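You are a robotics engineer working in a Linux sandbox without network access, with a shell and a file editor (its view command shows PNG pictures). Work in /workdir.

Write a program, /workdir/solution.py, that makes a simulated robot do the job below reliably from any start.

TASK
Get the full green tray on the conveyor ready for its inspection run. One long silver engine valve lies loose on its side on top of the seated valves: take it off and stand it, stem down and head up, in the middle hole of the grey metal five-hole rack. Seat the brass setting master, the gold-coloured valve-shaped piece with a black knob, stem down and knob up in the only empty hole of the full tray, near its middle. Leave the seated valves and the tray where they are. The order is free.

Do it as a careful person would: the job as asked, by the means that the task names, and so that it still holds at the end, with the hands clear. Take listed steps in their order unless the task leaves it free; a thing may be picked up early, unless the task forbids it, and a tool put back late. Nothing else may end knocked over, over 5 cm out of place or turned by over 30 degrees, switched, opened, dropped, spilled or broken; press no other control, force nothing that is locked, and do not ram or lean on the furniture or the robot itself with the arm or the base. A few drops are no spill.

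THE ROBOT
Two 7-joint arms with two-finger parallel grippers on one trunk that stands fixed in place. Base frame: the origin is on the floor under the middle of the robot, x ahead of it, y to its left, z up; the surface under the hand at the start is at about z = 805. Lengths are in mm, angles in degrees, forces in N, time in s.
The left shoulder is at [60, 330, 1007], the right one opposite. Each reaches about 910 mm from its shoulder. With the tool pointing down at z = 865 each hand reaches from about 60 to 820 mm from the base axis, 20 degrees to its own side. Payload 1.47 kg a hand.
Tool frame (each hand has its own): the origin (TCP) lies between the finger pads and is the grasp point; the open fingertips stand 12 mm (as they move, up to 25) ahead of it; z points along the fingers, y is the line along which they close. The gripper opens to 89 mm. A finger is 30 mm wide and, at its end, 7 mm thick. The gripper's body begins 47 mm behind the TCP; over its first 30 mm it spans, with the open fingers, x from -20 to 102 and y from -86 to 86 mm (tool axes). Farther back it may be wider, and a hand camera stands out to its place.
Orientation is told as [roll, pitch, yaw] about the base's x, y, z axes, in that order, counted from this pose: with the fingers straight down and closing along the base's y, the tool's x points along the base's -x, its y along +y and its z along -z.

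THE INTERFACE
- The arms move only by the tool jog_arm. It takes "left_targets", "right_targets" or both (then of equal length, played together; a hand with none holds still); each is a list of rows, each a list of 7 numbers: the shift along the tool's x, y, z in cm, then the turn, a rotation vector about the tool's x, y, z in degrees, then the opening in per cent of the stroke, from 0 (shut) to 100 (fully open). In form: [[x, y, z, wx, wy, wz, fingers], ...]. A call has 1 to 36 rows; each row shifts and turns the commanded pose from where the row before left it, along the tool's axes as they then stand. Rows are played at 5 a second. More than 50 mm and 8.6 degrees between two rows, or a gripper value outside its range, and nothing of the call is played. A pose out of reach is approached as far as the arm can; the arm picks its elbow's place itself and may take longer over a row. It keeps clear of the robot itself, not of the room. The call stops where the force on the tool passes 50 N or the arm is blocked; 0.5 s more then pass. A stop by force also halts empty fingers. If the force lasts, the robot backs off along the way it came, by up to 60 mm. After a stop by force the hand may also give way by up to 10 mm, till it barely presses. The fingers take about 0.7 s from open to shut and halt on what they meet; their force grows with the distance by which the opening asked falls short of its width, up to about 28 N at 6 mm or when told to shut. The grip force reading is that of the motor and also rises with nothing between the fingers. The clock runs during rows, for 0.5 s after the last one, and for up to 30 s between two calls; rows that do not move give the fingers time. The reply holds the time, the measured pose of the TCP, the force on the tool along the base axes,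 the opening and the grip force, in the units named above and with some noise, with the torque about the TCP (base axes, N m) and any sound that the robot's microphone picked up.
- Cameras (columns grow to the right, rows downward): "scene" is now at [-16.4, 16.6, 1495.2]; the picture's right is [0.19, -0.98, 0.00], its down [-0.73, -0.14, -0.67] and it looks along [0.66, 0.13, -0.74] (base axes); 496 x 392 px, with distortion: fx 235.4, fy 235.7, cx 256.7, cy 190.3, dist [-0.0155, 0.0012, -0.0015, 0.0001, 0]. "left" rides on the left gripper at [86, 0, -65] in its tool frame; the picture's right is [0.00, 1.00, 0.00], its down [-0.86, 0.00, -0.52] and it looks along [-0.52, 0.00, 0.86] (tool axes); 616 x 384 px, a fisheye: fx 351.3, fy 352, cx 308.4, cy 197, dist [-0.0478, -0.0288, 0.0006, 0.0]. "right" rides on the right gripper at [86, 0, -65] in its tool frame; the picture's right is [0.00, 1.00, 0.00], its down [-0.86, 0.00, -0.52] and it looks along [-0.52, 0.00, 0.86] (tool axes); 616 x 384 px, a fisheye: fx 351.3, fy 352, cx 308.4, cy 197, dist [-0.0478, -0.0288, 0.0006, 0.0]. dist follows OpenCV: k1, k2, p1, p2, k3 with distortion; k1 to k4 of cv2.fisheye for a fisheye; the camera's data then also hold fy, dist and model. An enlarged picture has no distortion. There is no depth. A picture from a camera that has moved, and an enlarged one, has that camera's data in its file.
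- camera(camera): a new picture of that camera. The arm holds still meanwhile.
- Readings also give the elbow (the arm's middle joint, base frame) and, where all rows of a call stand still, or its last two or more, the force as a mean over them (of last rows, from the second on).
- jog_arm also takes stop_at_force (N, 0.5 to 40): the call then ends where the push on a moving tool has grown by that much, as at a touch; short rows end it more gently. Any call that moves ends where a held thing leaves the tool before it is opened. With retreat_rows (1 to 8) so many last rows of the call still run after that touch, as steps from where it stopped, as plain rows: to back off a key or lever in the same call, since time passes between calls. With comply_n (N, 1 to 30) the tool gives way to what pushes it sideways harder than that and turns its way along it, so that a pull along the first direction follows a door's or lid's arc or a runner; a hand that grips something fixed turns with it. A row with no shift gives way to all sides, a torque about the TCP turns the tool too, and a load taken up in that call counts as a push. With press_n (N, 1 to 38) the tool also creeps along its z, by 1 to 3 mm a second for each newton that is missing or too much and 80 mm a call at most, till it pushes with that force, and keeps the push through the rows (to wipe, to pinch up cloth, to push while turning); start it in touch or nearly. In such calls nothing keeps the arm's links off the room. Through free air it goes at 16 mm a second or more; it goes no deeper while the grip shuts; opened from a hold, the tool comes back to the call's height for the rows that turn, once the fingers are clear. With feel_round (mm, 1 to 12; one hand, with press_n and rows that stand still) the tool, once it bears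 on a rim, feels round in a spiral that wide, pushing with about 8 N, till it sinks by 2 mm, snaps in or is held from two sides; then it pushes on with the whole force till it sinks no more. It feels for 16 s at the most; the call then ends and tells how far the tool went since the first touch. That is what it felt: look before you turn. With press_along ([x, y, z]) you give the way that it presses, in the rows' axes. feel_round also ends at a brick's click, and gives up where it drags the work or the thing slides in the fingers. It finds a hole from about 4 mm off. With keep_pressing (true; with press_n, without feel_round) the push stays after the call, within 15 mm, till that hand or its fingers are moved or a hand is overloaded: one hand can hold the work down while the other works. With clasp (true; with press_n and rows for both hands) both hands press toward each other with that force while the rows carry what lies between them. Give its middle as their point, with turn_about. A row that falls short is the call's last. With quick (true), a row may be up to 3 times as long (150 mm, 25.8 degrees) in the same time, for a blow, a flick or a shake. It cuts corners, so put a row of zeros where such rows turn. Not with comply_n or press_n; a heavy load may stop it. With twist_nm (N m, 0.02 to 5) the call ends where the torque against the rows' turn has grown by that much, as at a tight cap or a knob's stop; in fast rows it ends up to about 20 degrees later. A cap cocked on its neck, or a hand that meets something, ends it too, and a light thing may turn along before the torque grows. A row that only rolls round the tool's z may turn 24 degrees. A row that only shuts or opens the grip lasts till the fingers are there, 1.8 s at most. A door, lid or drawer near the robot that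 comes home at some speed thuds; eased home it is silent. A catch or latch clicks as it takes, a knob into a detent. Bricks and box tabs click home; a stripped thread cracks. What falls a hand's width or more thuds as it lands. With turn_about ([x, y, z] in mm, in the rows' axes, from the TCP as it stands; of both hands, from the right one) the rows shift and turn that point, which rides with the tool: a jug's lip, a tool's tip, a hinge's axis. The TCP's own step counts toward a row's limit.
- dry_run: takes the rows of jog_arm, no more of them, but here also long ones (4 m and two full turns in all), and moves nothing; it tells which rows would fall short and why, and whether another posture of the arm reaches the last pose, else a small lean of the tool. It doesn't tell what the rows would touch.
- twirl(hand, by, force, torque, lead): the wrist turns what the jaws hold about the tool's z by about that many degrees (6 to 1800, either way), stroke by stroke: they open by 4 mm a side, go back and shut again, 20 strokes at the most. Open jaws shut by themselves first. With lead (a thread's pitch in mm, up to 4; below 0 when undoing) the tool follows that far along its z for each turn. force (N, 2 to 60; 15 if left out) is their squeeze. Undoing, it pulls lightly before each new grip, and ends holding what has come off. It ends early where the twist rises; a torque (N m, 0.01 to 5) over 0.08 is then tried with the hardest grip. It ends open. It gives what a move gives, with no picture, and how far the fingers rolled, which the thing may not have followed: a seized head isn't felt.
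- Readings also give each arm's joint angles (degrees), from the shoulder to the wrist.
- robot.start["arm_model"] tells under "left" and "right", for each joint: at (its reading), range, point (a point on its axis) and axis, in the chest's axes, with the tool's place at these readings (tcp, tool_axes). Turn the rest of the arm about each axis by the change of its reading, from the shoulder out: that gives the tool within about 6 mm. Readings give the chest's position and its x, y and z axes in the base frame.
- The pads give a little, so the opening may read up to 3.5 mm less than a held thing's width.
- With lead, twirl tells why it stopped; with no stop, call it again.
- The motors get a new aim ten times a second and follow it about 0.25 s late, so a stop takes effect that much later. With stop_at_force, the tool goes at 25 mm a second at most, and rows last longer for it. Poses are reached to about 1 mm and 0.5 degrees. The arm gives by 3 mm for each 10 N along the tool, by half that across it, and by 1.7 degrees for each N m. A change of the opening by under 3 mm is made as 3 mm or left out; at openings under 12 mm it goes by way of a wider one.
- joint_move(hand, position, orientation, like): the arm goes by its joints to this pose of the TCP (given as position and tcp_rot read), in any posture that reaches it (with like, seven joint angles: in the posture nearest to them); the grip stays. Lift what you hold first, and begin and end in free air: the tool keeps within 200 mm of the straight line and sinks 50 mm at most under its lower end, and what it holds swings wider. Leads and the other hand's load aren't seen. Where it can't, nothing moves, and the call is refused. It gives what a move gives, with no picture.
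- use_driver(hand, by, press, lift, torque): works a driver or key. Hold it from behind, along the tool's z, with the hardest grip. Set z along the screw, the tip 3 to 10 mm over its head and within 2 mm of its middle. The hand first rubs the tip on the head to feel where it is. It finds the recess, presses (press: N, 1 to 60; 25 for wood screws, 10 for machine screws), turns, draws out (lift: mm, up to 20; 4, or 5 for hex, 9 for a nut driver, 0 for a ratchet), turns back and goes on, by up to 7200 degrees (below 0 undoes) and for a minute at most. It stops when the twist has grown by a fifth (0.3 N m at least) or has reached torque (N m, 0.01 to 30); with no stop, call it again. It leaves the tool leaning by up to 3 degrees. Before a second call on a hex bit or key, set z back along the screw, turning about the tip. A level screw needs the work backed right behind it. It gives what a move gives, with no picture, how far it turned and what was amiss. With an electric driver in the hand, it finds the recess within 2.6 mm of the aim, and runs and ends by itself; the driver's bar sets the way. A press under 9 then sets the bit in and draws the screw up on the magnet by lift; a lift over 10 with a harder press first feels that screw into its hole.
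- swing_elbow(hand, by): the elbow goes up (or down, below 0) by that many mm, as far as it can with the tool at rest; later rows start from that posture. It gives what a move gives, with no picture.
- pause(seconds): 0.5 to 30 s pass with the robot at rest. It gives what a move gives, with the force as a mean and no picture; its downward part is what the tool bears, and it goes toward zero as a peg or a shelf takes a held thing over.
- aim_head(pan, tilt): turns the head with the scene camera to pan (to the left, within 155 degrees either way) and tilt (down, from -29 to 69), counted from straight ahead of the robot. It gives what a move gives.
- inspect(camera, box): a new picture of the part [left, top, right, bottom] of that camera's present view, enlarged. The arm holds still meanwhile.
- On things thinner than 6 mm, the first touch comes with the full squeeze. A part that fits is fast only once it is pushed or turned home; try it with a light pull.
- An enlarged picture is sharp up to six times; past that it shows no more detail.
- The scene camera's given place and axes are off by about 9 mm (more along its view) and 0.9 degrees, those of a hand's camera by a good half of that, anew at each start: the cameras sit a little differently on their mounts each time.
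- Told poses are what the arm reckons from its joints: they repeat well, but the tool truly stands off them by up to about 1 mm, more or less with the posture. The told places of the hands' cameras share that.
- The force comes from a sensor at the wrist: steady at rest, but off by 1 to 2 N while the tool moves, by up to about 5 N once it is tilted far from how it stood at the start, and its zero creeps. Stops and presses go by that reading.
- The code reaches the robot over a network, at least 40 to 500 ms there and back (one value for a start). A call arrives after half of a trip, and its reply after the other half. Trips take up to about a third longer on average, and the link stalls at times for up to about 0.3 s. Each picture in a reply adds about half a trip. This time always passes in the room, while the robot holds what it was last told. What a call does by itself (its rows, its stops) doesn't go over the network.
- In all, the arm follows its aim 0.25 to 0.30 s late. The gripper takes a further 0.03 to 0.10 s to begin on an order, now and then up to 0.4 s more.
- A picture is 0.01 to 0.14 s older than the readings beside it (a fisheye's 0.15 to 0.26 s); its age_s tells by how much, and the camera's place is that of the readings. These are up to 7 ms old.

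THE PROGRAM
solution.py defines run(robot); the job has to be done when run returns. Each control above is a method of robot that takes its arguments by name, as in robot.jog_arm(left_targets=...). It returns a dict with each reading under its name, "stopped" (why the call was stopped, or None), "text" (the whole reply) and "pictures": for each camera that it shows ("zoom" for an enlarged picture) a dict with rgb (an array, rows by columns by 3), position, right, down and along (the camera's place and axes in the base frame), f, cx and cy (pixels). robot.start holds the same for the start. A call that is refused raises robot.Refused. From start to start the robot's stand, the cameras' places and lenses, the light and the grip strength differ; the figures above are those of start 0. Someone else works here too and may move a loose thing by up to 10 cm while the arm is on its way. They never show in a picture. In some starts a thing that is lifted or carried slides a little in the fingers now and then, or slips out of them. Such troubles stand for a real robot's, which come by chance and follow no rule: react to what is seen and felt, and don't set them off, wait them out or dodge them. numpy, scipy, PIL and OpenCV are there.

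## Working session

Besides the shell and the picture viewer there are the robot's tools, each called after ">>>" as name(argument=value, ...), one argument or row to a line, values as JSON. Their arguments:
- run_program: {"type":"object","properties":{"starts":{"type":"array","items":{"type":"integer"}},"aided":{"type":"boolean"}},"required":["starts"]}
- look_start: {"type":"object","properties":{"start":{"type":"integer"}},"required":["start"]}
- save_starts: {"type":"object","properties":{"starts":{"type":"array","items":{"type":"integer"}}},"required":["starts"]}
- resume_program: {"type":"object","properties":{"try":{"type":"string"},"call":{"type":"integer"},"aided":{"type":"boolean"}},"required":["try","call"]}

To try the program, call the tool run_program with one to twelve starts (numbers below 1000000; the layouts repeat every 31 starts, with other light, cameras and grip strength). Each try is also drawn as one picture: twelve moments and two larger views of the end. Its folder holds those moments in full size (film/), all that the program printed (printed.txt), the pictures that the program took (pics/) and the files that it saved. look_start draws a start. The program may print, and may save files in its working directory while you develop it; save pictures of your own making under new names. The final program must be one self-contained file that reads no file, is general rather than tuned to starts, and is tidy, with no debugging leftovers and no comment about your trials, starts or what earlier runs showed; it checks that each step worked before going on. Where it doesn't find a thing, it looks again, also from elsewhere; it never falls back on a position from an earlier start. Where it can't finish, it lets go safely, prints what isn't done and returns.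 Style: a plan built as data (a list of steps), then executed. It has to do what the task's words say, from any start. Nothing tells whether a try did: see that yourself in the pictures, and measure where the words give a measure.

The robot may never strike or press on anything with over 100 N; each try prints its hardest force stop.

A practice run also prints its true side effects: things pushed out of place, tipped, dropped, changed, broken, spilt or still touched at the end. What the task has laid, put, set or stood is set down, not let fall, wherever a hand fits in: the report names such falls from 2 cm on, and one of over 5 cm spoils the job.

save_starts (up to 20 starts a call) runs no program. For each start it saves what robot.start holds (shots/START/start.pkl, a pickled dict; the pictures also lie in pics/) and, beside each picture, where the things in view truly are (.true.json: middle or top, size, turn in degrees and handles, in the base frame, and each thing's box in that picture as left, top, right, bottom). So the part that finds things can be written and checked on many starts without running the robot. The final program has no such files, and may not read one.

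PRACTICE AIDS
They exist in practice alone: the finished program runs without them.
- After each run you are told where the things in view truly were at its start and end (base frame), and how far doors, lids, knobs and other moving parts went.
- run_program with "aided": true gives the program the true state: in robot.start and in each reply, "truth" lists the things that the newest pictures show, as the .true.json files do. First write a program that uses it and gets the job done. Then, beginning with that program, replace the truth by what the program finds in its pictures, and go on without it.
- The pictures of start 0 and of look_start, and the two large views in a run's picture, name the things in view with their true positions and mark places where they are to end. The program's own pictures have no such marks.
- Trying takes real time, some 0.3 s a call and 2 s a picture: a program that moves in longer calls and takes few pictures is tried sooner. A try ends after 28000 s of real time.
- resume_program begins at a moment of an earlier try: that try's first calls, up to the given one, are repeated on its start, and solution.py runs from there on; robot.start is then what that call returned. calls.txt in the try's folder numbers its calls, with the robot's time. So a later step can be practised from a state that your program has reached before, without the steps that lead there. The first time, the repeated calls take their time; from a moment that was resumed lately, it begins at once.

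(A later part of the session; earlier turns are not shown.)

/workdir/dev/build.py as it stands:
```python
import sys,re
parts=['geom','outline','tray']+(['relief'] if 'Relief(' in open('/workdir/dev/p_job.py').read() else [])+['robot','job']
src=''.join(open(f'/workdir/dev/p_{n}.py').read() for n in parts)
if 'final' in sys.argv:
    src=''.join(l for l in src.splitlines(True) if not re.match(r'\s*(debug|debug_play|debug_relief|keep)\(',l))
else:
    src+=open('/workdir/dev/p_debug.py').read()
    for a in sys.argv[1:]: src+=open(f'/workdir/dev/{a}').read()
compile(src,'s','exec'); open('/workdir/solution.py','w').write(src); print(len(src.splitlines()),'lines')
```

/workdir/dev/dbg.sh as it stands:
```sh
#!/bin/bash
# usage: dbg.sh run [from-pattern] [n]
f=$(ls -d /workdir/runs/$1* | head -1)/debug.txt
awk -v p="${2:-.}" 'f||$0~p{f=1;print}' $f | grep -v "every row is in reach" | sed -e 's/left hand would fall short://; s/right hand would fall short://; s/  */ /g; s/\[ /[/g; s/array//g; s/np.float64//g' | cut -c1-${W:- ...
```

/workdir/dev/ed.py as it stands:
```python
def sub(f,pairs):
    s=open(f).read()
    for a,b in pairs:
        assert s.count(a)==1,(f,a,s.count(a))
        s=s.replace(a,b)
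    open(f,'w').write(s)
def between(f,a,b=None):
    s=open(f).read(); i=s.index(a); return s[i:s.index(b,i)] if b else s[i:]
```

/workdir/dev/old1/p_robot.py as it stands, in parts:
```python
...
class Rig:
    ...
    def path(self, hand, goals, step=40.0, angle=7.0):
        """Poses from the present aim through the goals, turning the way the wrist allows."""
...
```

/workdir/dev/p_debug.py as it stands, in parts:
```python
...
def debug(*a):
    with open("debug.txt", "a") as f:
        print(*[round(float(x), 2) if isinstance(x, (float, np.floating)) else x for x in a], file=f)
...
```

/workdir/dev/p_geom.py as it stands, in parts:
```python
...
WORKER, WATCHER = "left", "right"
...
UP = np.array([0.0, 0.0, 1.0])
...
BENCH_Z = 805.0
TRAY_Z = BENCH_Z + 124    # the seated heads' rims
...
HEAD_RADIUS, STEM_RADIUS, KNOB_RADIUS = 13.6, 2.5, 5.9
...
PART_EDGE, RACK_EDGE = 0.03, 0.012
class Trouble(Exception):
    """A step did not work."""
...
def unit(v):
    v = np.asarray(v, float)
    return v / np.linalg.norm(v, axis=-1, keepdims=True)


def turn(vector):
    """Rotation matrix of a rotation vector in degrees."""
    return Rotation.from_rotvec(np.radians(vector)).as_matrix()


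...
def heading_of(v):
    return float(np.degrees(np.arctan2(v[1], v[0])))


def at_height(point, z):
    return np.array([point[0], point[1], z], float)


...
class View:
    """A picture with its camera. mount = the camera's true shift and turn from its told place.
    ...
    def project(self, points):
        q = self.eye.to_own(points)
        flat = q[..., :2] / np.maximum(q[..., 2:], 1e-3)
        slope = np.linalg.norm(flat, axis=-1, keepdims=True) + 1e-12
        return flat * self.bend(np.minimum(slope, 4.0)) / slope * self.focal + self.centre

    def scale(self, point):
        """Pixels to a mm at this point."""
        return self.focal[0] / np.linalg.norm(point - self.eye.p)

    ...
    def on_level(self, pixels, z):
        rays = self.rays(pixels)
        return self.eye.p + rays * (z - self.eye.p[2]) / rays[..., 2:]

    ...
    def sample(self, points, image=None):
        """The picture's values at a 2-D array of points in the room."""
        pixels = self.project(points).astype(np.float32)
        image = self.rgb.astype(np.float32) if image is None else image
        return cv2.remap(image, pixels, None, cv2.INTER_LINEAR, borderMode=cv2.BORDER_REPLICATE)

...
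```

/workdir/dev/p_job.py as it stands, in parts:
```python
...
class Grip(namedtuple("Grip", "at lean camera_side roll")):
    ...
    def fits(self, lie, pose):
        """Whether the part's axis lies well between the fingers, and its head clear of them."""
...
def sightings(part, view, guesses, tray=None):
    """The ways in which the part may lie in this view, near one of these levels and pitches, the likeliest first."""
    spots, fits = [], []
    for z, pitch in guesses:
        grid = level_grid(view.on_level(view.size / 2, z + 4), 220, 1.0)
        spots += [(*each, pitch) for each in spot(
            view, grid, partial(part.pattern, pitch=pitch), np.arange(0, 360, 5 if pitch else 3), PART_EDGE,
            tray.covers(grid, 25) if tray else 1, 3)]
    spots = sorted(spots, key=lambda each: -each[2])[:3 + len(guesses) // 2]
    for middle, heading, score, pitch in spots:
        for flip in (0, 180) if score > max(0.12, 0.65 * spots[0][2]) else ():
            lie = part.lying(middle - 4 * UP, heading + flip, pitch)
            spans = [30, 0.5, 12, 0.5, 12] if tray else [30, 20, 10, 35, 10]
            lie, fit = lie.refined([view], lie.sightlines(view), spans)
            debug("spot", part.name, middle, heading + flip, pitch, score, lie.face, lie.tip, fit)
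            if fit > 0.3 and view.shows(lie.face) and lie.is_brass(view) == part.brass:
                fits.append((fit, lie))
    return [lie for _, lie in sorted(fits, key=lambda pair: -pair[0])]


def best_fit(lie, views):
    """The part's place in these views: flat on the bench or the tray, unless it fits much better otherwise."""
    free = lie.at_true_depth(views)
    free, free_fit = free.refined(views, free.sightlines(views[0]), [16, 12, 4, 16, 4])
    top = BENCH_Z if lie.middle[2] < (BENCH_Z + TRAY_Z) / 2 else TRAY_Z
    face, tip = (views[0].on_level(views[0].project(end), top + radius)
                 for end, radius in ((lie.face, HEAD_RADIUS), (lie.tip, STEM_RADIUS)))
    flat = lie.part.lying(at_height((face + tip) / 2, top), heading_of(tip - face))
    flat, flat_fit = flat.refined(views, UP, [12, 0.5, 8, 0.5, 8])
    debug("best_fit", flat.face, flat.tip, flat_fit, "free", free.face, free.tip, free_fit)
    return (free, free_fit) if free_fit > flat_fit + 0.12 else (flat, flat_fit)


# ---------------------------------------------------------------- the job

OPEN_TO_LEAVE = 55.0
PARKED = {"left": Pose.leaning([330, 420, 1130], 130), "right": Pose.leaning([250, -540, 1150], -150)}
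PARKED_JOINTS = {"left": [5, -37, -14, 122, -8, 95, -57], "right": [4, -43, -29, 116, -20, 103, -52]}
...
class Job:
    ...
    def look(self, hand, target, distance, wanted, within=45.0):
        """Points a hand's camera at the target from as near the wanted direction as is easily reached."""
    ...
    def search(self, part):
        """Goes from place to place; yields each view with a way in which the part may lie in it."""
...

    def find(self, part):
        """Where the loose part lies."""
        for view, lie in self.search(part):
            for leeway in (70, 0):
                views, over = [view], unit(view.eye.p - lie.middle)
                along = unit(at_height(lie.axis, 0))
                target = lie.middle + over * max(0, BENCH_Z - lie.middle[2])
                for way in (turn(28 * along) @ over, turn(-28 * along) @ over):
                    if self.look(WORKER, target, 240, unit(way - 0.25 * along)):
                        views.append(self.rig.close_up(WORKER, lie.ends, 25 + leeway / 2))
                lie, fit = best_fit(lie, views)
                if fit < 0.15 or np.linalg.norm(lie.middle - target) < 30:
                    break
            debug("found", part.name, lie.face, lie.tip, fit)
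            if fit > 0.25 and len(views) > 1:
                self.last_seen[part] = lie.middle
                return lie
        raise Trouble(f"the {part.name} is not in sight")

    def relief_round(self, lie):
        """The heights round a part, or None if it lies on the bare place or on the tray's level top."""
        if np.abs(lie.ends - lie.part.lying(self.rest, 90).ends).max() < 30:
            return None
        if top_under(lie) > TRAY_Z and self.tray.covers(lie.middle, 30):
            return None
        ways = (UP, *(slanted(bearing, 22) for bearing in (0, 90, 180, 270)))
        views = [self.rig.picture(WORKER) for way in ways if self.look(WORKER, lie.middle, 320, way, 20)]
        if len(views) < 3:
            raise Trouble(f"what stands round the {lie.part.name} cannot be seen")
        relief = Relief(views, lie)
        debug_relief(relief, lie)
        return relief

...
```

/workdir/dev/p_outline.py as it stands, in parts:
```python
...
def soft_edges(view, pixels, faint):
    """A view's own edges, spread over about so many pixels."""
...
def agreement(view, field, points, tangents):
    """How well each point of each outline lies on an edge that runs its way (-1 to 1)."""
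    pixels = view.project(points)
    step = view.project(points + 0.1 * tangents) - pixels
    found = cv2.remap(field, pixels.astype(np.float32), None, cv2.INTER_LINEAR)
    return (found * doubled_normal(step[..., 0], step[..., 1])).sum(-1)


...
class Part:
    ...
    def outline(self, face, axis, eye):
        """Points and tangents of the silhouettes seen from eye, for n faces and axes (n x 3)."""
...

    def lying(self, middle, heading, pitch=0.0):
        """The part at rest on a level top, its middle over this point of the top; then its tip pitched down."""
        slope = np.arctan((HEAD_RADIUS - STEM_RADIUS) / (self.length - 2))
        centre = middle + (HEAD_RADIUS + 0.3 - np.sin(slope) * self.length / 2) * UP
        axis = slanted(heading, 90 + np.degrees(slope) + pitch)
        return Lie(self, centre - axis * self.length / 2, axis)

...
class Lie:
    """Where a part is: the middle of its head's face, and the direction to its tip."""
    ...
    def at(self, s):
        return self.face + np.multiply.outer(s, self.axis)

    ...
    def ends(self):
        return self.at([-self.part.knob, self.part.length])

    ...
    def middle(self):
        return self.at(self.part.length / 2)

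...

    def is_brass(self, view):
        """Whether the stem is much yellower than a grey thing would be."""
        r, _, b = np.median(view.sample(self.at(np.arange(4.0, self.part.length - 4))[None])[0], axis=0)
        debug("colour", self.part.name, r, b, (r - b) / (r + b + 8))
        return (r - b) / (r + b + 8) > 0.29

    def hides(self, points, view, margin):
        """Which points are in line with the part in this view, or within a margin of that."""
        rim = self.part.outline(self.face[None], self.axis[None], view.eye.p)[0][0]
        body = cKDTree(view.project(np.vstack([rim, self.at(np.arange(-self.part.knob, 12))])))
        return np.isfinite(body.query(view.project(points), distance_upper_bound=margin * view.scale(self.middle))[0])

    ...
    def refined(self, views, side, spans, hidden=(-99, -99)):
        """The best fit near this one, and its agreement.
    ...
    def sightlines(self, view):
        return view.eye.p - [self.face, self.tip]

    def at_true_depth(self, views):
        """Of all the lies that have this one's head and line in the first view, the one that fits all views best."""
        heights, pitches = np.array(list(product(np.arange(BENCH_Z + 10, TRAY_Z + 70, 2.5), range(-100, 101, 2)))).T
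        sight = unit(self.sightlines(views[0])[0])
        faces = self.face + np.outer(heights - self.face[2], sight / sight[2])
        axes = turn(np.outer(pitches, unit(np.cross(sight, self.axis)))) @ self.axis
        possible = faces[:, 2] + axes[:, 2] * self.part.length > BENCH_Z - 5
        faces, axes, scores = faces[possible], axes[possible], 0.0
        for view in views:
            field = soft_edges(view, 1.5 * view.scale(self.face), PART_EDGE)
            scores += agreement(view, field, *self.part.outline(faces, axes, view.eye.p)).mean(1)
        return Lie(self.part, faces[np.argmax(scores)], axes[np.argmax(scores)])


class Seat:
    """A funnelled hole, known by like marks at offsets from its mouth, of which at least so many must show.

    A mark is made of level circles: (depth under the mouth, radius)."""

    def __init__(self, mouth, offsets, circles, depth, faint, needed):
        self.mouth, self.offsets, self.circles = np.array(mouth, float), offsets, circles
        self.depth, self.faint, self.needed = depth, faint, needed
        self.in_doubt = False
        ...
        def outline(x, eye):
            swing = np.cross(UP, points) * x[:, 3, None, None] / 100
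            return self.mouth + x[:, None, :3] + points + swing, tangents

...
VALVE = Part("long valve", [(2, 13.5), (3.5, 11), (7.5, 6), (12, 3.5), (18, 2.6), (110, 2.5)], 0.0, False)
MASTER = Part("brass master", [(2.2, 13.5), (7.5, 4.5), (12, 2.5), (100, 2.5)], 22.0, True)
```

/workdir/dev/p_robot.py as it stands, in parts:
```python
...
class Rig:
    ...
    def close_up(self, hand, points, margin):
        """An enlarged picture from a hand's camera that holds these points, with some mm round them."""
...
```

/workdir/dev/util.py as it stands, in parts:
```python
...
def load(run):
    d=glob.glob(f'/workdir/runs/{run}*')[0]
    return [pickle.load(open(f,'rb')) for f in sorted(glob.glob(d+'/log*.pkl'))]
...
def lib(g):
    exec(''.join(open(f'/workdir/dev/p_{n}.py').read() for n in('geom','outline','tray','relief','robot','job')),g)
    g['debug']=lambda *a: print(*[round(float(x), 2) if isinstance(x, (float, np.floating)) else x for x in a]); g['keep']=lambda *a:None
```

View /workdir/pics/s.png

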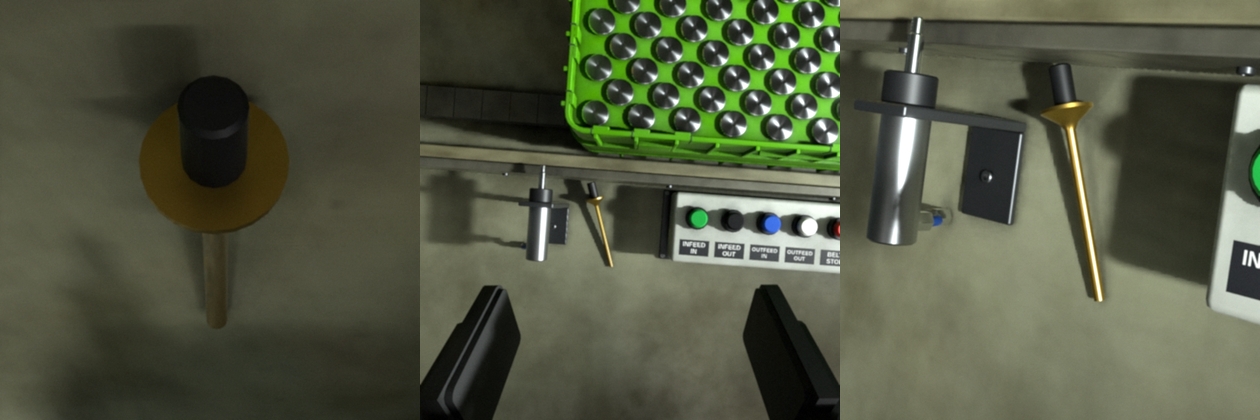

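```bash
cd /workdir/dev; W=170 ./dbg.sh 024_start3 "^pic 82 " 8 | cut -c1-130; cat > t29.py <<'E'
from util import *
lib(globals())
# colour statistics of true parts in logged overview / find pictures
import re
rows=[]
for d in sorted(glob.glob('/workdir/runs/0[12]*')):
    if not os.path.exists(d+'/debug.txt') or d.split('/')[-1][:3]<'018': continue
    n=0; last=[]
    for l in open(d+'/debug.txt'):
        if l.startswith('pic'):
            if ' overview ' in l: last=[]
            last.append(int(l.split()[1]))
        if l.startswith('found') and float(l.split()[-1])>0.45:
            f,t=[np.array(x.split(),float) for x in re.findall(r'\[([^]]*)\]',l)]
            lie=Lie(MASTER if 'brass' in l else VALVE,f,t-f)
            for k in last[:1]+last[-2:]:
                e=pickle.load(open(d+'/log%03d.pkl'%k,'rb')); v=View(e['pic'],e['mount'])
                side=unit(np.cross(lie.axis,v.eye.p-lie.middle))
                P=lie.at(np.arange(4.,lie.part.length-4))[None]+np.array([-1.6,-.8,0,.8,1.6])[:,None,None]*side
                c=v.sample(P); y=(c[...,0]-c[...,2])/(c[...,0]+c[...,2]+8); g=(c[...,0]-c[...,1])/(c[...,0]+c[...,1]+8)
                m=np.median(y,1)
                rows.append((lie.part.brass,m[2],np.median(y),m.max(),np.median(g),np.percentile(y,75)))
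R=np.array(rows)
for b in (0,1):
    print(b,(R[:,0]==b).sum()); print(np.percentile(R[R[:,0]==b][:,1:],[0,3,50,97,100],axis=0))
E
python3 t29.py
```

```text
pic 82 zoom left overview [('l', 311, -278, 868, -159, 6), ('b', 557, 419, 814, 109, 83)]
spot brass master [546.97 413.93 809. ] 198 0 0.6 [593.82 427.22 826.37] [499.74 398.23 808.82] 0.69
colour brass master 174.8 101.31 0.26
spot brass master [546.97 413.93 809. ] 378 0 0.6 [493.19 397.62 804.69] [583.64 421.7 839.87] 0.48
colour brass master 172.19 100.54 0.26
spot brass master [546.8 409.17 850.33] 198 0 0.48 [593.83 426.06 836.68] [500.39 397.67 815.16] 0.66
colour brass master 173.9 100.07 0.26
spot brass master [546.8 409.17 850.33] 378 0 0.48 [506.02 392.39 876.38] [582.89 423.93 820.73] 0.45
0 159
[[-0.07 -0.06 -0.04 -0.07 -0.05]
 [-0.04 -0.02 -0.   -0.05 -0.  ]
 [ 0.03  0.05  0.08 -0.01  0.08]
 [ 0.12  0.12  0.17  0.02  0.16]
 [ 0.15  0.16  0.19  0.03  0.21]]
1 135
[[ 0.36  0.4   0.47 -0.03  0.45]
 [ 0.38  0.44  0.53  0.04  0.52]
 [ 0.55  0.57  0.63  0.1   0.62]
 [ 0.64  0.62  0.71  0.13  0.66]
 [ 0.65  0.63  0.77  0.13  0.68]]
```

```bash
cd /workdir/dev; python3 - <<'E'
from ed import *
sub('p_outline.py',[(between('p_outline.py','    def is_brass','    def hides'),'''    def is_brass(self, view):
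        """Whether a good share of the stem is much yellower than a grey thing would be."""
        across = np.outer(np.linspace(-2, 2, 7), unit(np.cross(self.axis, view.eye.p - self.middle)))
        r, g, b = view.sample(self.at(np.arange(4.0, self.part.length - 4)) + across[:, None]).T
        debug("colour", self.part.name, np.mean((r - b > 0.3 * (r + b + 8)) & (r > 0.9 * g)))
        return np.mean((r - b > 0.3 * (r + b + 8)) & (r > 0.9 * g)) > 0.25

''')])
sub('p_job.py',[(between('p_job.py','    def find(self','    def relief_round'),'''    def measure(self, view, lie):
        """A sighting's true place and its fit, from two more views; from two nearer ones if it was far off."""
        for margin in (60, 25):
            views, over, along = [view], unit(view.eye.p - lie.middle), unit(at_height(lie.axis, 0))
            target = lie.middle + over * max(0, BENCH_Z - lie.middle[2])
            for way in (turn(28 * along) @ over, turn(-28 * along) @ over):
                if self.look(WORKER, target, 240, unit(way - 0.25 * along)):
                    views.append(self.rig.close_up(WORKER, lie.ends, margin))
            lie, fit = best_fit(lie, views) if len(views) > 1 else (lie, 0.0)
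            if fit < 0.15 or np.linalg.norm(lie.middle - target) < 30:
                break
        debug("found", lie.part.name, lie.face, lie.tip, fit)
        return lie, fit

    def find(self, part):
        """Where the loose part lies. The longer the search, the weaker a fit will do."""
        best, best_score = None, 0.27
        for count, sighting in enumerate(self.search(part)):
            lie, fit = self.measure(*sighting)
            if fit > best_score:
                best, best_score = lie, fit
            if best and best_score > 0.42 - 0.04 * count:
                break
        if not best:
            raise Trouble(f"the {part.name} is not in sight")
        self.last_seen[part] = best.middle
        return best

''')])
s=open('t29.py').read()
a=s.index("                side="); b=s.index("R=np")
s=s[:a]+'''                out=[]; globals()['debug']=lambda *a: out.append(a[-1]); lie.is_brass(v); rows.append((lie.part.brass,out[0]))
e=pickle.load(open('/workdir/runs/024_start3/log082.pkl','rb')); lib(globals()); Lie(MASTER,[593.82,427.22,826.37],np.subtract([499.74,398.23,808.82],[593.82,427.22,826.37])).is_brass(View(e['pic'],e['mount']))
'''+s[b:]
open('t29.py','w').write(s.replace(",axis=0))",",axis=0).T)"))
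E
python3 t29.py; grep -h "^best_fit" /workdir/runs/02[34]*/debug.txt | awk '{for(i=1;i<=NF;i++) if($i=="free") printf "%s/%s ", $(i-1), $NF}'; echo; grep -h -B3 "^found long valve \[325" /workdir/runs/024_start3/debug.txt | grep best_fit
```

```text
colour brass master 0.41
0 159
[[0.   0.   0.   0.01 0.09]]
1 135
[[0.58 0.86 1.   1.   1.  ]]
0.56/0.56 0.22/0.6 0.36/0.63 0.59/0.48 0.81/0.81 0.78/0.78 -0.07/0.0 -0.05/0.64 0.41/0.65 0.8/0.8 0.59/0.59 0.27/0.59 0.39/0.58 0.58/0.58 0.82/0.82 0.82/0.82 0.75/0.75 0.82/0.82 0.51/0.52 0.53/0.59 0.6/0.6 0.82/0.82 0.83/0.83 0.79/0.79 0.82/0.82 0.78/0.78 0.82/0.82 0.81/0.81 0.54/0.54 0.61/0.6 0.06/0.44 0.48/0.48 0.52/0.52 0.79/0.79 0.08/0.53 0.83/0.83 0.59/0.59 0.53/0.53 0.35/0.41 0.56/0.47 0.55/0.45 0.23/0.38 0.48/0.25 0.77/0.77 0.31/0.33 0.31/0.34 0.31/0.32 0.31/0.34 0.76/0.76 0.59/0.62 0.56/0.55 0.28/-0.02 0.54/0.54 0.44/0.44 0.79/0.79 0.5/0.59 0.58/0.58 0.1/0.53 0.08/0.53 0.14/0.56 0.07/0.51 0.15/0.49 0.12/0.48 0.56/0.53 0.8/0.8 0.22/0.65 0.8/0.8 
```

```bash
cd /workdir/dev; cat > t30.py <<'E'
from util import *
lib(globals())
import re
cases=[]
for d in sorted(glob.glob('/workdir/runs/02[34]*')):
    pics=[]; spots=[]
    for l in open(d+'/debug.txt'):
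        if l.startswith('pic'):
            if ' overview ' in l: ov=int(l.split()[1]); spots=[]
            pics.append(int(l.split()[1]))
        if l.startswith('spot'): spots.append(l)
        if l.startswith('best_fit'):
            w=l.split(); a,b=float(w[w.index('free')-1]),float(w[-1])
            if (b<a-0.08 or max(a,b)<0.45) and 'start3' not in d or (0.34<max(a,b)<0.45):
                e=pickle.load(open(d+'/log%03d.pkl'%pics[-1],'rb'))
                brass='brass' in spots[0]
                t=[(x['centre'],x['yaw'],x['tilt']) for x in e['truth'] if x['name'].startswith('brass' if brass else 'long')]
                print(d[-10:],ov,pics[-2:],re.sub(r' +',' ',re.sub(r'(\d\d\d)\.\d*',r'\1',l[9:].strip())),t)
                best=max(spots,key=lambda s:float(s.split()[-1])); print('    ',re.sub(r' +',' ',re.sub(r'(\d\d\d)\.\d*',r'\1',best.strip())))
E
python3 t30.py
```

```text
023_start0 40 [41, 42] [369 -14.8 819] [369 94.57 807] 0.59 free [372 -13.67 812] [371 95.96 803] 0.48 [([369.0, 38.0, 813.0], 171.0, 84)]
     spot long valve [368 37.96 809 ] 90 0 0.5 [373 -14.31 810] [373 94.25 792 ] 0.6
023_start0 64 [65, 66] [704 408 818] [615 452 806] -0.07 free [670 401 945 ] [577 437 942] 0.0 [([635.0, 414.0, 944.0], -113.0, 90)]
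     spot brass master [661 431 809 ] 162 0 0.62 [706 414 806 ] [616 452 786 ] 0.82
24_start10 40 [41, 42] [ 322 -340 941] [ 323 -231 931] 0.06 free [ 324 -325 811] [ 326 -215 802] 0.44 [([322.0, -273.0, 813.0], -5.0, 84)]
     spot long valve [ 325 -290 889 ] 90 55 0.52 [ 326 -314 927] [ 324 -261 831 ] 0.61
024_start3 40 [41, 42] [ 325 -299 819] [ 379 -204 807 ] 0.35 free [ 330 -301 820] [ 381 -206 799] 0.41 [([352.0, -252.0, 817.0], 158.0, 80)]
     spot long valve [ 351 -253 809 ] 408 0 0.3 [ 324 -297 818] [ 384 -210 788] 0.42
024_start3 57 [58, 59] [376 -87.83 818] [361 20.35 806] 0.23 free [378 -79.47 805] [357 28.49 803 ] 0.38 [([364.0, -30.0, 813.0], -172.0, 84)]
     spot long valve [369 -45.78 849 ] 100 40 0.48 [376 -90.86 881] [366 -11.06 806 ] 0.6
024_start8 38 [39, 40] [320 45.85 819] [322 -63.63 809] 0.28 free [318 22.53 941] [316 5.55 832] -0.02 [([319.0, -12.0, 813.0], 158.0, 84)]
     spot long valve [322 -7.86 849 ] 270 40 0.51 [318 11.69 868] [317 -57.42 782] 0.68
024_start8 58 [59, 60] [317 -67.15 818] [317 42.3 807] 0.44 free [317 -67.12 818] [317 42.32 807] 0.44 [([318.0, -13.0, 813.0], 27.0, 84)]
     spot long valve [321 -13.35 809 ] 90 0 0.54 [317 -65.32 825 ] [316 39.04 790] 0.64
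```

```bash
cd /workdir/dev; python3 - <<'E'
from ed import *
sub('p_outline.py',[(between('p_outline.py','    def at_true_depth','class Seat'),'''    def at_true_depth(self, views):
        """The lie that fits all views best: of those in line with this one in the first view, then slid or reversed."""
        heights, pitches = np.array(list(product(np.arange(BENCH_Z + 5, TRAY_Z + 70, 2.5), range(-100, 101, 2)))).T
        sight = unit(self.sightlines(views[0])[0])
        faces = self.face + np.outer(heights - self.face[2], sight / sight[2])
        axes = turn(np.outer(pitches, unit(np.cross(sight, self.axis)))) @ self.axis
        line = self.part.best_lie(faces, axes, views)
        slides = np.arange(-45.0, 45)
        return self.part.best_lie(line.at(np.r_[slides, self.part.length - slides]),
                                  np.repeat([line.axis, -line.axis], len(slides), 0), views)


'''),
('''    def lying(self, middle''','''    def best_lie(self, faces, axes, views):
        """Of these faces and axes, the pair that fits the views best without passing through the bench."""
        lowest = np.minimum(faces[:, 2] - 6, faces[:, 2] + axes[:, 2] * self.length)
        faces, axes, scores = faces[lowest > BENCH_Z - 6], axes[lowest > BENCH_Z - 6], 0.0
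        for view in views:
            field = soft_edges(view, 1.3 * view.scale(faces.mean(0)), PART_EDGE)
            scores += agreement(view, field, *self.outline(faces, axes, view.eye.p)).mean(1)
        return Lie(self, faces[np.argmax(scores)], axes[np.argmax(scores)])

    def lying(self, middle''')])
sub('p_job.py',[(between('p_job.py','def best_fit','# ---------------------------------------------------------------- the job'),'''def best_fit(lie, views):
    """The part's place in these views: flat on the bench or the tray, unless it fits much better otherwise."""
    def laid_flat(guess):
        top = BENCH_Z if guess.middle[2] < (BENCH_Z + TRAY_Z) / 2 else TRAY_Z
        face, tip = (views[0].on_level(views[0].project(end), top + radius)
                     for end, radius in ((guess.face, HEAD_RADIUS), (guess.tip, STEM_RADIUS)))
        flat = guess.part.lying(at_height((face + tip) / 2, top), heading_of(tip - face))
        return flat.refined(views, UP, [12, 0.5, 8, 0.5, 8])

    free = lie.at_true_depth(views)
    free, free_fit = free.refined(views, free.sightlines(views[0]), [8, 8, 4, 12, 4])
    flat, flat_fit = max(laid_flat(lie), laid_flat(free), key=lambda pair: pair[1])
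    debug("best_fit", flat.face, flat.tip, flat_fit, "free", free.face, free.tip, free_fit)
    return (free, free_fit) if free_fit > flat_fit + 0.12 else (flat, flat_fit)


'''),
("                fits.append((fit, lie))","                fits.append((fit - 0.1 * bool(pitch), lie))"),
("for margin in (60, 25):","for lowest, margin in ((BENCH_Z + 45, 75), (BENCH_Z, 25)):"),
("max(0, BENCH_Z - lie.middle[2])","max(0, lowest - lie.middle[2])"),
("if fit < 0.15 or np.linalg.norm(lie.middle - target) < 30:","if fit < 0.15 or (fit > 0.45 and np.linalg.norm(lie.middle - target) < 60):"),
])
E
cat > t31.py <<'E'
from util import *
lib(globals())
import re
from multiprocessing import Pool
cases=[]
for d in sorted(sum([glob.glob('/workdir/runs/%s*'%a) for a in sys.argv[1:]],[])):
    pics=[]; spots=[]; seen=set()
    for l in open(d+'/debug.txt'):
        if l.startswith('pic'):
            if ' overview ' in l: ov=int(l.split()[1]); spots=[]
            pics.append(int(l.split()[1]))
        if l.startswith('spot'): spots.append(l)
        if l.startswith('best_fit') and ov not in seen:
            seen.add(ov)
            best=max(spots,key=lambda s:float(s.split()[-1])-.1*(float(s.split(']')[1].split()[1])>0))
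            if 'valve' in best or float(l.split()[-1])<.7: cases.append((d,ov,pics[-2:],best))
def one(c):
    cv2.setNumThreads(1); globals()['debug']=lambda *a: out.append(a); out=[]
    d,ov,pp,s=c; E=[pickle.load(open(d+'/log%03d.pkl'%k,'rb')) for k in (ov,*pp)]
    part=MASTER if 'brass' in s else VALVE
    _,f,t=[np.array(x.split(),float) for x in re.findall(r'\[([^]]*)\]',s)]
    lie,fit=best_fit(Lie(part,f,t-f),[View(e['pic'],e['mount']) for e in E])
    T=[x['centre'] for e in E for x in e['truth'] if x['name'].startswith('brass' if part.brass else 'long')]
    err=np.linalg.norm(lie.ends.mean(0)-T[0]) if T else -1
    return '%s %d %s flat %.2f free %.2f err %.1f'%(d[-10:],ov,part.name[0],out[-1][3],out[-1][-1],err),err,out[-1][3],out[-1][-1]
with Pool(2) as p: R=p.map(one,cases)
print(len(R)); [print(r[0]) for r in R if r[1]>5 or r[3]<r[2]-.05 or max(r[2:])<.46]
E
time python3 t31.py 023 024
```

```text
37
023_start0 40 l flat 0.59 free 0.48 err 2.0
24_start10 40 l flat 0.50 free 0.41 err 0.5
24_start10 69 b flat 0.27 free 0.22 err 79.9
024_start3 40 l flat 0.36 free 0.41 err 3.6
024_start3 49 l flat 0.56 free 0.47 err 0.7
024_start3 53 l flat 0.55 free 0.40 err 1.2
024_start8 38 l flat 0.38 free 0.40 err 0.9
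024_start8 58 l flat 0.44 free 0.44 err 1.1
real	2m0.348s
user	3m25.702s
sys	0m15.970s
```

```bash
cd /workdir/dev; cat > x_moved.py <<'E'

ONCE = set()
def once(key):
    return key not in ONCE and not ONCE.add(key)
_pick, _insert = Job.pick, Job.insert
def pick(self, lie, grips, relief, worst):
    if ("hover", lie.part.name) not in ONCE:
        lie = Lie(lie.part, lie.face + [-25, 60, 0], lie.axis)
    try:
        return _pick(self, lie, grips, relief, worst)
    except Trouble:
        ONCE.add(("hover", lie.part.name)); raise
def insert(self, seat):
    if self.rig.held.part is VALVE:
        if once("rack"):
            seat.mouth = seat.mouth + [30, 70, 0]
        elif once("wrong"):
            k = [0, 1, 3, 4][int(self.rig.reading["time_s"] * 10) % 4]
            seat = copy.copy(seat); by = seat.offsets[k]
            seat.mouth, seat.offsets = seat.mouth + by, seat.offsets - by
            print("wrong hole", k)
    return _insert(self, seat)
Job.pick, Job.insert = pick, insert
E
python3 build.py x_moved.py
```

```text
1650 lines
```

>>> run_program(
  starts=[1,2,6],
  aided=true,
)

```text
start 1: the program ran to its end; ended at 1112 s after 524 calls; force stops 0; side effects: none; picture: runs/025_start1/film.png
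truly, at the start (base frame, mm): long engine valve middle [770.0, -5.0, 938.0], turned 180.0 degrees; third rack hole top [315.0, -325.0, 813.0], turned 0.0 degrees; brass setting master middle [360.0, 170.0, 814.0], turned 0.0 degrees; outfeed out button middle [578.0, 110.0, 865.0], slid to -0.0 (shut 0.0, open 4.0); outfeed in button middle [578.0, 155.0, 865.0], slid to -0.0 (shut 0.0, open 4.0); belt stop button middle [578.0, 65.0, 865.0], slid to -0.0 (shut 0.0, open 4.0); tray clamp switch middle [578.0, 15.0, 872.0], turned to 0.0 degrees (shut 0.0, open 90.0); infeed out button middle [578.0, 200.0, 865.0], slid to -0.0 (shut 0.0, open 4.0); gauge power button middle [455.0, -227.0, 857.0], slid to -0.0 (shut 0.0, open 4.0); infeed in button middle [578.0, 245.0, 865.0], slid to -0.0 (shut 0.0, open 4.0); conveyor emergency stop middle [572.0, -100.0, 893.0], slid to 0.0 (shut 0.0, open 8.0); power switch middle [578.0, -40.0, 872.0], turned to 90.0 degrees (shut 0.0, open 90.0); gauge set button middle [455.0, -273.0, 857.0], slid to -0.0 (shut 0.0, open 4.0); engine valve middle [679.0, 135.0, 882.0], turned 0.0 degrees; engine valve middle [679.0, 88.0, 882.0], turned 0.0 degrees; engine valve middle [679.0, 182.0, 882.0], turned 0.0 degrees
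truly, at the end (base frame, mm): long engine valve middle [311.0, -325.0, 868.0], turned 147.0 degrees; third rack hole top [315.0, -325.0, 813.0], turned 0.0 degrees; brass setting master middle [819.0, 88.0, 891.0], turned -21.0 degrees; reject bin middle [330.0, -600.0, 835.0], turned 2.0 degrees; first clamp rod middle [596.0, 437.0, 874.0], slid to -0.0 (shut 0.0, open 32.0); leak test button middle [445.0, -440.0, 851.0], slid to -0.0 (shut 0.0, open 4.0); leak tester flap middle [573.0, -410.0, 1016.0], turned to 100.0 degrees (shut 0.0, open 100.0); magnetic lifter middle [413.0, -504.0, 814.0], turned 80.0 degrees; rework bin middle [330.0, -720.0, 835.0], turned -3.0 degrees; valve sample rack middle [315.0, -325.0, 826.0], turned 0.0 degrees; infeed in button middle [578.0, 245.0, 865.0], slid to -0.0 (shut 0.0, open 4.0); air lever middle [550.0, -590.0, 871.0], turned to 90.0 degrees (shut 0.0, open 90.0); engine valve middle [679.0, 370.0, 882.0], turned 0.0 degrees; infeed out button middle [578.0, 200.0, 865.0], slid to -0.0 (shut 0.0, open 4.0); engine valve middle [679.0, 323.0, 882.0], turned 0.0 degrees; engine valve middle [679.0, 276.0, 882.0], turned 0.0 degrees
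truly, parts that move: outfeed out button slides from 0 (shut) to 4 (open) mm: -0 at the start, -0 to -0 on the way, -0 at the end; outfeed in button slides from 0 (shut) to 4 (open) mm: -0 at the start, -0 to -0 on the way, -0 at the end; belt stop button slides from 0 (shut) to 4 (open) mm: -0 at the start, -0 to -0 on the way, -0 at the end; tray clamp switch turns from 0 (shut) to 90 (open) degrees: 0 at the start, 0 to 0 on the way, 0 at the end; infeed out button slides from 0 (shut) to 4 (open) mm: -0 at the start, -0 to -0 on the way, -0 at the end; gauge power button slides from 0 (shut) to 4 (open) mm: -0 at the start, -0 to -0 on the way, -0 at the end; infeed in button slides from 0 (shut) to 4 (open) mm: -0 at the start, -0 to -0 on the way, -0 at the end; conveyor emergency stop slides from 0 (shut) to 8 (open) mm: 0 at the start, 0 to 0 on the way, 0 at the end
Trying to stand the loose valve in the rack's middle hole: the long valve is no longer where it was seen.
Trying to stand the loose valve in the rack's middle hole: the hole is no longer where it was seen.
wrong hole 4
Trying to stand the loose valve in the rack's middle hole: the long valve is not seen standing in its hole.
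Trying to seat the brass master in the tray's empty hole: the brass master is no longer where it was seen.
Trying to seat the brass master in the tray's empty hole: the brass master slipped out of the fingers.
Done.

start 2: the program ran to its end; ended at 2145 s after 894 calls; force stops 0; side effects: none; picture: runs/025_start2/film.png
truly, at the start (base frame, mm): long engine valve middle [720.0, -5.0, 938.0], turned 180.0 degrees; third rack hole top [265.0, -325.0, 813.0], turned 0.0 degrees; brass setting master middle [310.0, 170.0, 814.0], turned 0.0 degrees; gauge power button middle [405.0, -227.0, 857.0], slid to -0.0 (shut 0.0, open 4.0); gauge set button middle [405.0, -273.0, 857.0], slid to -0.0 (shut 0.0, open 4.0); leak tester flap middle [523.0, -410.0, 1016.0], turned to 100.0 degrees (shut 0.0, open 100.0); outfeed in button middle [528.0, 155.0, 865.0], slid to -0.0 (shut 0.0, open 4.0); outfeed out button middle [528.0, 110.0, 865.0], slid to -0.0 (shut 0.0, open 4.0); infeed out button middle [528.0, 200.0, 865.0], slid to -0.0 (shut 0.0, open 4.0); conveyor emergency stop middle [522.0, -100.0, 893.0], slid to 0.0 (shut 0.0, open 8.0); belt stop button middle [528.0, 65.0, 865.0], slid to -0.0 (shut 0.0, open 4.0); infeed in button middle [528.0, 245.0, 865.0], slid to -0.0 (shut 0.0, open 4.0); tray clamp switch middle [528.0, 15.0, 872.0], turned to 0.0 degrees (shut 0.0, open 90.0); engine valve middle [629.0, 135.0, 882.0], turned 0.0 degrees; engine valve middle [629.0, 182.0, 882.0], turned 0.0 degrees; engine valve middle [629.0, 88.0, 882.0], turned 0.0 degrees
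truly, at the end (base frame, mm): long engine valve middle [261.0, -327.0, 868.0], turned 146.0 degrees; third rack hole top [265.0, -325.0, 813.0], turned 0.0 degrees; brass setting master middle [768.0, 89.0, 891.0], turned -16.0 degrees; leak tester flap middle [523.0, -410.0, 1016.0], turned to 100.0 degrees (shut 0.0, open 100.0); reject bin middle [280.0, -600.0, 835.0], turned 2.0 degrees; leak test button middle [395.0, -440.0, 851.0], slid to -0.0 (shut 0.0, open 4.0); magnetic lifter middle [363.0, -506.0, 814.0], turned 84.0 degrees; rework bin middle [280.0, -720.0, 835.0], turned -3.0 degrees; infeed in button middle [528.0, 245.0, 865.0], slid to -0.0 (shut 0.0, open 4.0); air lever middle [500.0, -590.0, 871.0], turned to 90.0 degrees (shut 0.0, open 90.0); valve sample rack middle [265.0, -325.0, 826.0], turned 0.0 degrees; infeed out button middle [528.0, 200.0, 865.0], slid to -0.0 (shut 0.0, open 4.0); engine valve middle [652.0, 347.0, 882.0], turned 0.0 degrees; engine valve middle [652.0, 300.0, 882.0], turned 0.0 degrees; engine valve middle [675.0, 370.0, 882.0], turned 0.0 degrees; engine valve middle [675.0, 323.0, 882.0], turned 0.0 degrees
truly, parts that move: gauge power button slides from 0 (shut) to 4 (open) mm: -0 at the start, -0 to -0 on the way, -0 at the end; gauge set button slides from 0 (shut) to 4 (open) mm: -0 at the start, -0 to -0 on the way, -0 at the end; leak tester flap turns from 0 (shut) to 100 (open) degrees: 100 at the start, 100 to 100 on the way, 100 at the end; outfeed in button slides from 0 (shut) to 4 (open) mm: -0 at the start, -0 to -0 on the way, -0 at the end; outfeed out button slides from 0 (shut) to 4 (open) mm: -0 at the start, -0 to -0 on the way, -0 at the end; infeed out button slides from 0 (shut)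 to 4 (open) mm: -0 at the start, -0 to -0 on the way, -0 at the end; conveyor emergency stop slides from 0 (shut) to 8 (open) mm: 0 at the start, 0 to 0 on the way, 0 at the end; belt stop button slides from 0 (shut) to 4 (open) mm: -0 at the start, -0 to -0 on the way, -0 at the end
Trying to stand the loose valve in the rack's middle hole: the long valve is no longer where it was seen.
Trying to stand the loose valve in the rack's middle hole: the hole is no longer where it was seen.
wrong hole 4
Trying to stand the loose valve in the rack's middle hole: the long valve slipped out of the fingers.
Trying to stand the loose valve in the rack's middle hole: the long valve slipped out of the fingers.
Trying to stand the loose valve in the rack's middle hole: what stands round the long valve cannot be seen.
Trying to stand the loose valve in the rack's middle hole: what stands round the long valve cannot be seen.
Trying to stand the loose valve in the rack's middle hole: the long valve cannot be reached safely.
Trying to stand the loose valve in the rack's middle hole: it found no way there; nothing moved.
Trying to seat the brass master in the tray's empty hole: the brass master is no longer where it was seen.
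Trying to seat the brass master in the tray's empty hole: the brass master slipped out of the fingers.
Trying to stand the loose valve in the rack's middle hole: what stands round the long valve cannot be seen.
Trying to stand the loose valve in the rack's middle hole: what stands round the long valve cannot be seen.
Done.

start 6: the program ran to its end; ended at 828 s after 425 calls; force stops 0; side effects: none; picture: runs/025_start6/film.png
truly, at the start (base frame, mm): long engine valve middle [770.0, 45.0, 938.0], turned 180.0 degrees; third rack hole top [315.0, -275.0, 813.0], turned 0.0 degrees; brass setting master middle [360.0, 220.0, 814.0], turned 0.0 degrees; gauge power button middle [455.0, -177.0, 857.0], slid to -0.0 (shut 0.0, open 4.0); gauge set button middle [455.0, -223.0, 857.0], slid to -0.0 (shut 0.0, open 4.0); conveyor emergency stop middle [572.0, -50.0, 893.0], slid to 0.0 (shut 0.0, open 8.0); leak tester flap middle [573.0, -360.0, 1016.0], turned to 100.0 degrees (shut 0.0, open 100.0); belt stop button middle [578.0, 115.0, 865.0], slid to -0.0 (shut 0.0, open 4.0); tray clamp switch middle [578.0, 65.0, 872.0], turned to 0.0 degrees (shut 0.0, open 90.0); outfeed out button middle [578.0, 160.0, 865.0], slid to -0.0 (shut 0.0, open 4.0); power switch middle [578.0, 10.0, 872.0], turned to 90.0 degrees (shut 0.0, open 90.0); outfeed in button middle [578.0, 205.0, 865.0], slid to -0.0 (shut 0.0, open 4.0); valve sample rack middle [315.0, -275.0, 826.0], turned 0.0 degrees; infeed out button middle [578.0, 250.0, 865.0], slid to -0.0 (shut 0.0, open 4.0); infeed in button middle [578.0, 295.0, 865.0], slid to -0.0 (shut 0.0, open 4.0); engine valve middle [679.0, 138.0, 882.0], turned 0.0 degrees
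truly, at the end (base frame, mm): long engine valve middle [311.0, -276.0, 868.0], turned 79.0 degrees; third rack hole top [315.0, -275.0, 813.0], turned 0.0 degrees; brass setting master middle [819.0, 139.0, 891.0], turned 50.0 degrees; reject bin middle [330.0, -550.0, 835.0], turned 2.0 degrees; rework bin middle [330.0, -670.0, 835.0], turned -3.0 degrees; first clamp rod middle [596.0, 487.0, 874.0], slid to -0.0 (shut 0.0, open 32.0); infeed in button middle [578.0, 295.0, 865.0], slid to -0.0 (shut 0.0, open 4.0); magnetic lifter middle [413.0, -454.0, 814.0], turned 80.0 degrees; leak test button middle [445.0, -390.0, 851.0], slid to -0.0 (shut 0.0, open 4.0); leak tester flap middle [573.0, -360.0, 1016.0], turned to 100.0 degrees (shut 0.0, open 100.0); infeed out button middle [578.0, 250.0, 865.0], slid to -0.0 (shut 0.0, open 4.0); air lever middle [550.0, -540.0, 871.0], turned to 90.0 degrees (shut 0.0, open 90.0); engine valve middle [679.0, 420.0, 882.0], turned 0.0 degrees; engine valve middle [679.0, 373.0, 882.0], turned 0.0 degrees; outfeed in button middle [578.0, 205.0, 865.0], slid to -0.0 (shut 0.0, open 4.0); engine valve middle [679.0, 326.0, 882.0], turned 0.0 degrees
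truly, parts that move: gauge power button slides from 0 (shut) to 4 (open) mm: -0 at the start, -0 to -0 on the way, -0 at the end; gauge set button slides from 0 (shut) to 4 (open) mm: -0 at the start, -0 to -0 on the way, -0 at the end; conveyor emergency stop slides from 0 (shut) to 8 (open) mm: 0 at the start, 0 to 0 on the way, 0 at the end; leak tester flap turns from 0 (shut) to 100 (open) degrees: 100 at the start, 100 to 100 on the way, 100 at the end; belt stop button slides from 0 (shut) to 4 (open) mm: -0 at the start, -0 to -0 on the way, -0 at the end; tray clamp switch turns from 0 (shut) to 90 (open) degrees: 0 at the start, 0 to 0 on the way, 0 at the end; outfeed out button slides from 0 (shut) to 4 (open) mm: -0 at the start, -0 to -0 on the way, -0 at the end; power switch turns from 0 (shut) to 90 (open) degrees: 90 at the start, 90 to 90 on the way, 90 at the end
Trying to stand the loose valve in the rack's middle hole: the long valve is no longer where it was seen.
Trying to stand the loose valve in the rack's middle hole: the hole is no longer where it was seen.
wrong hole 0
Trying to stand the loose valve in the rack's middle hole: the long valve is not seen standing in its hole.
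Trying to seat the brass master in the tray's empty hole: the brass master is no longer where it was seen.
Done.
```

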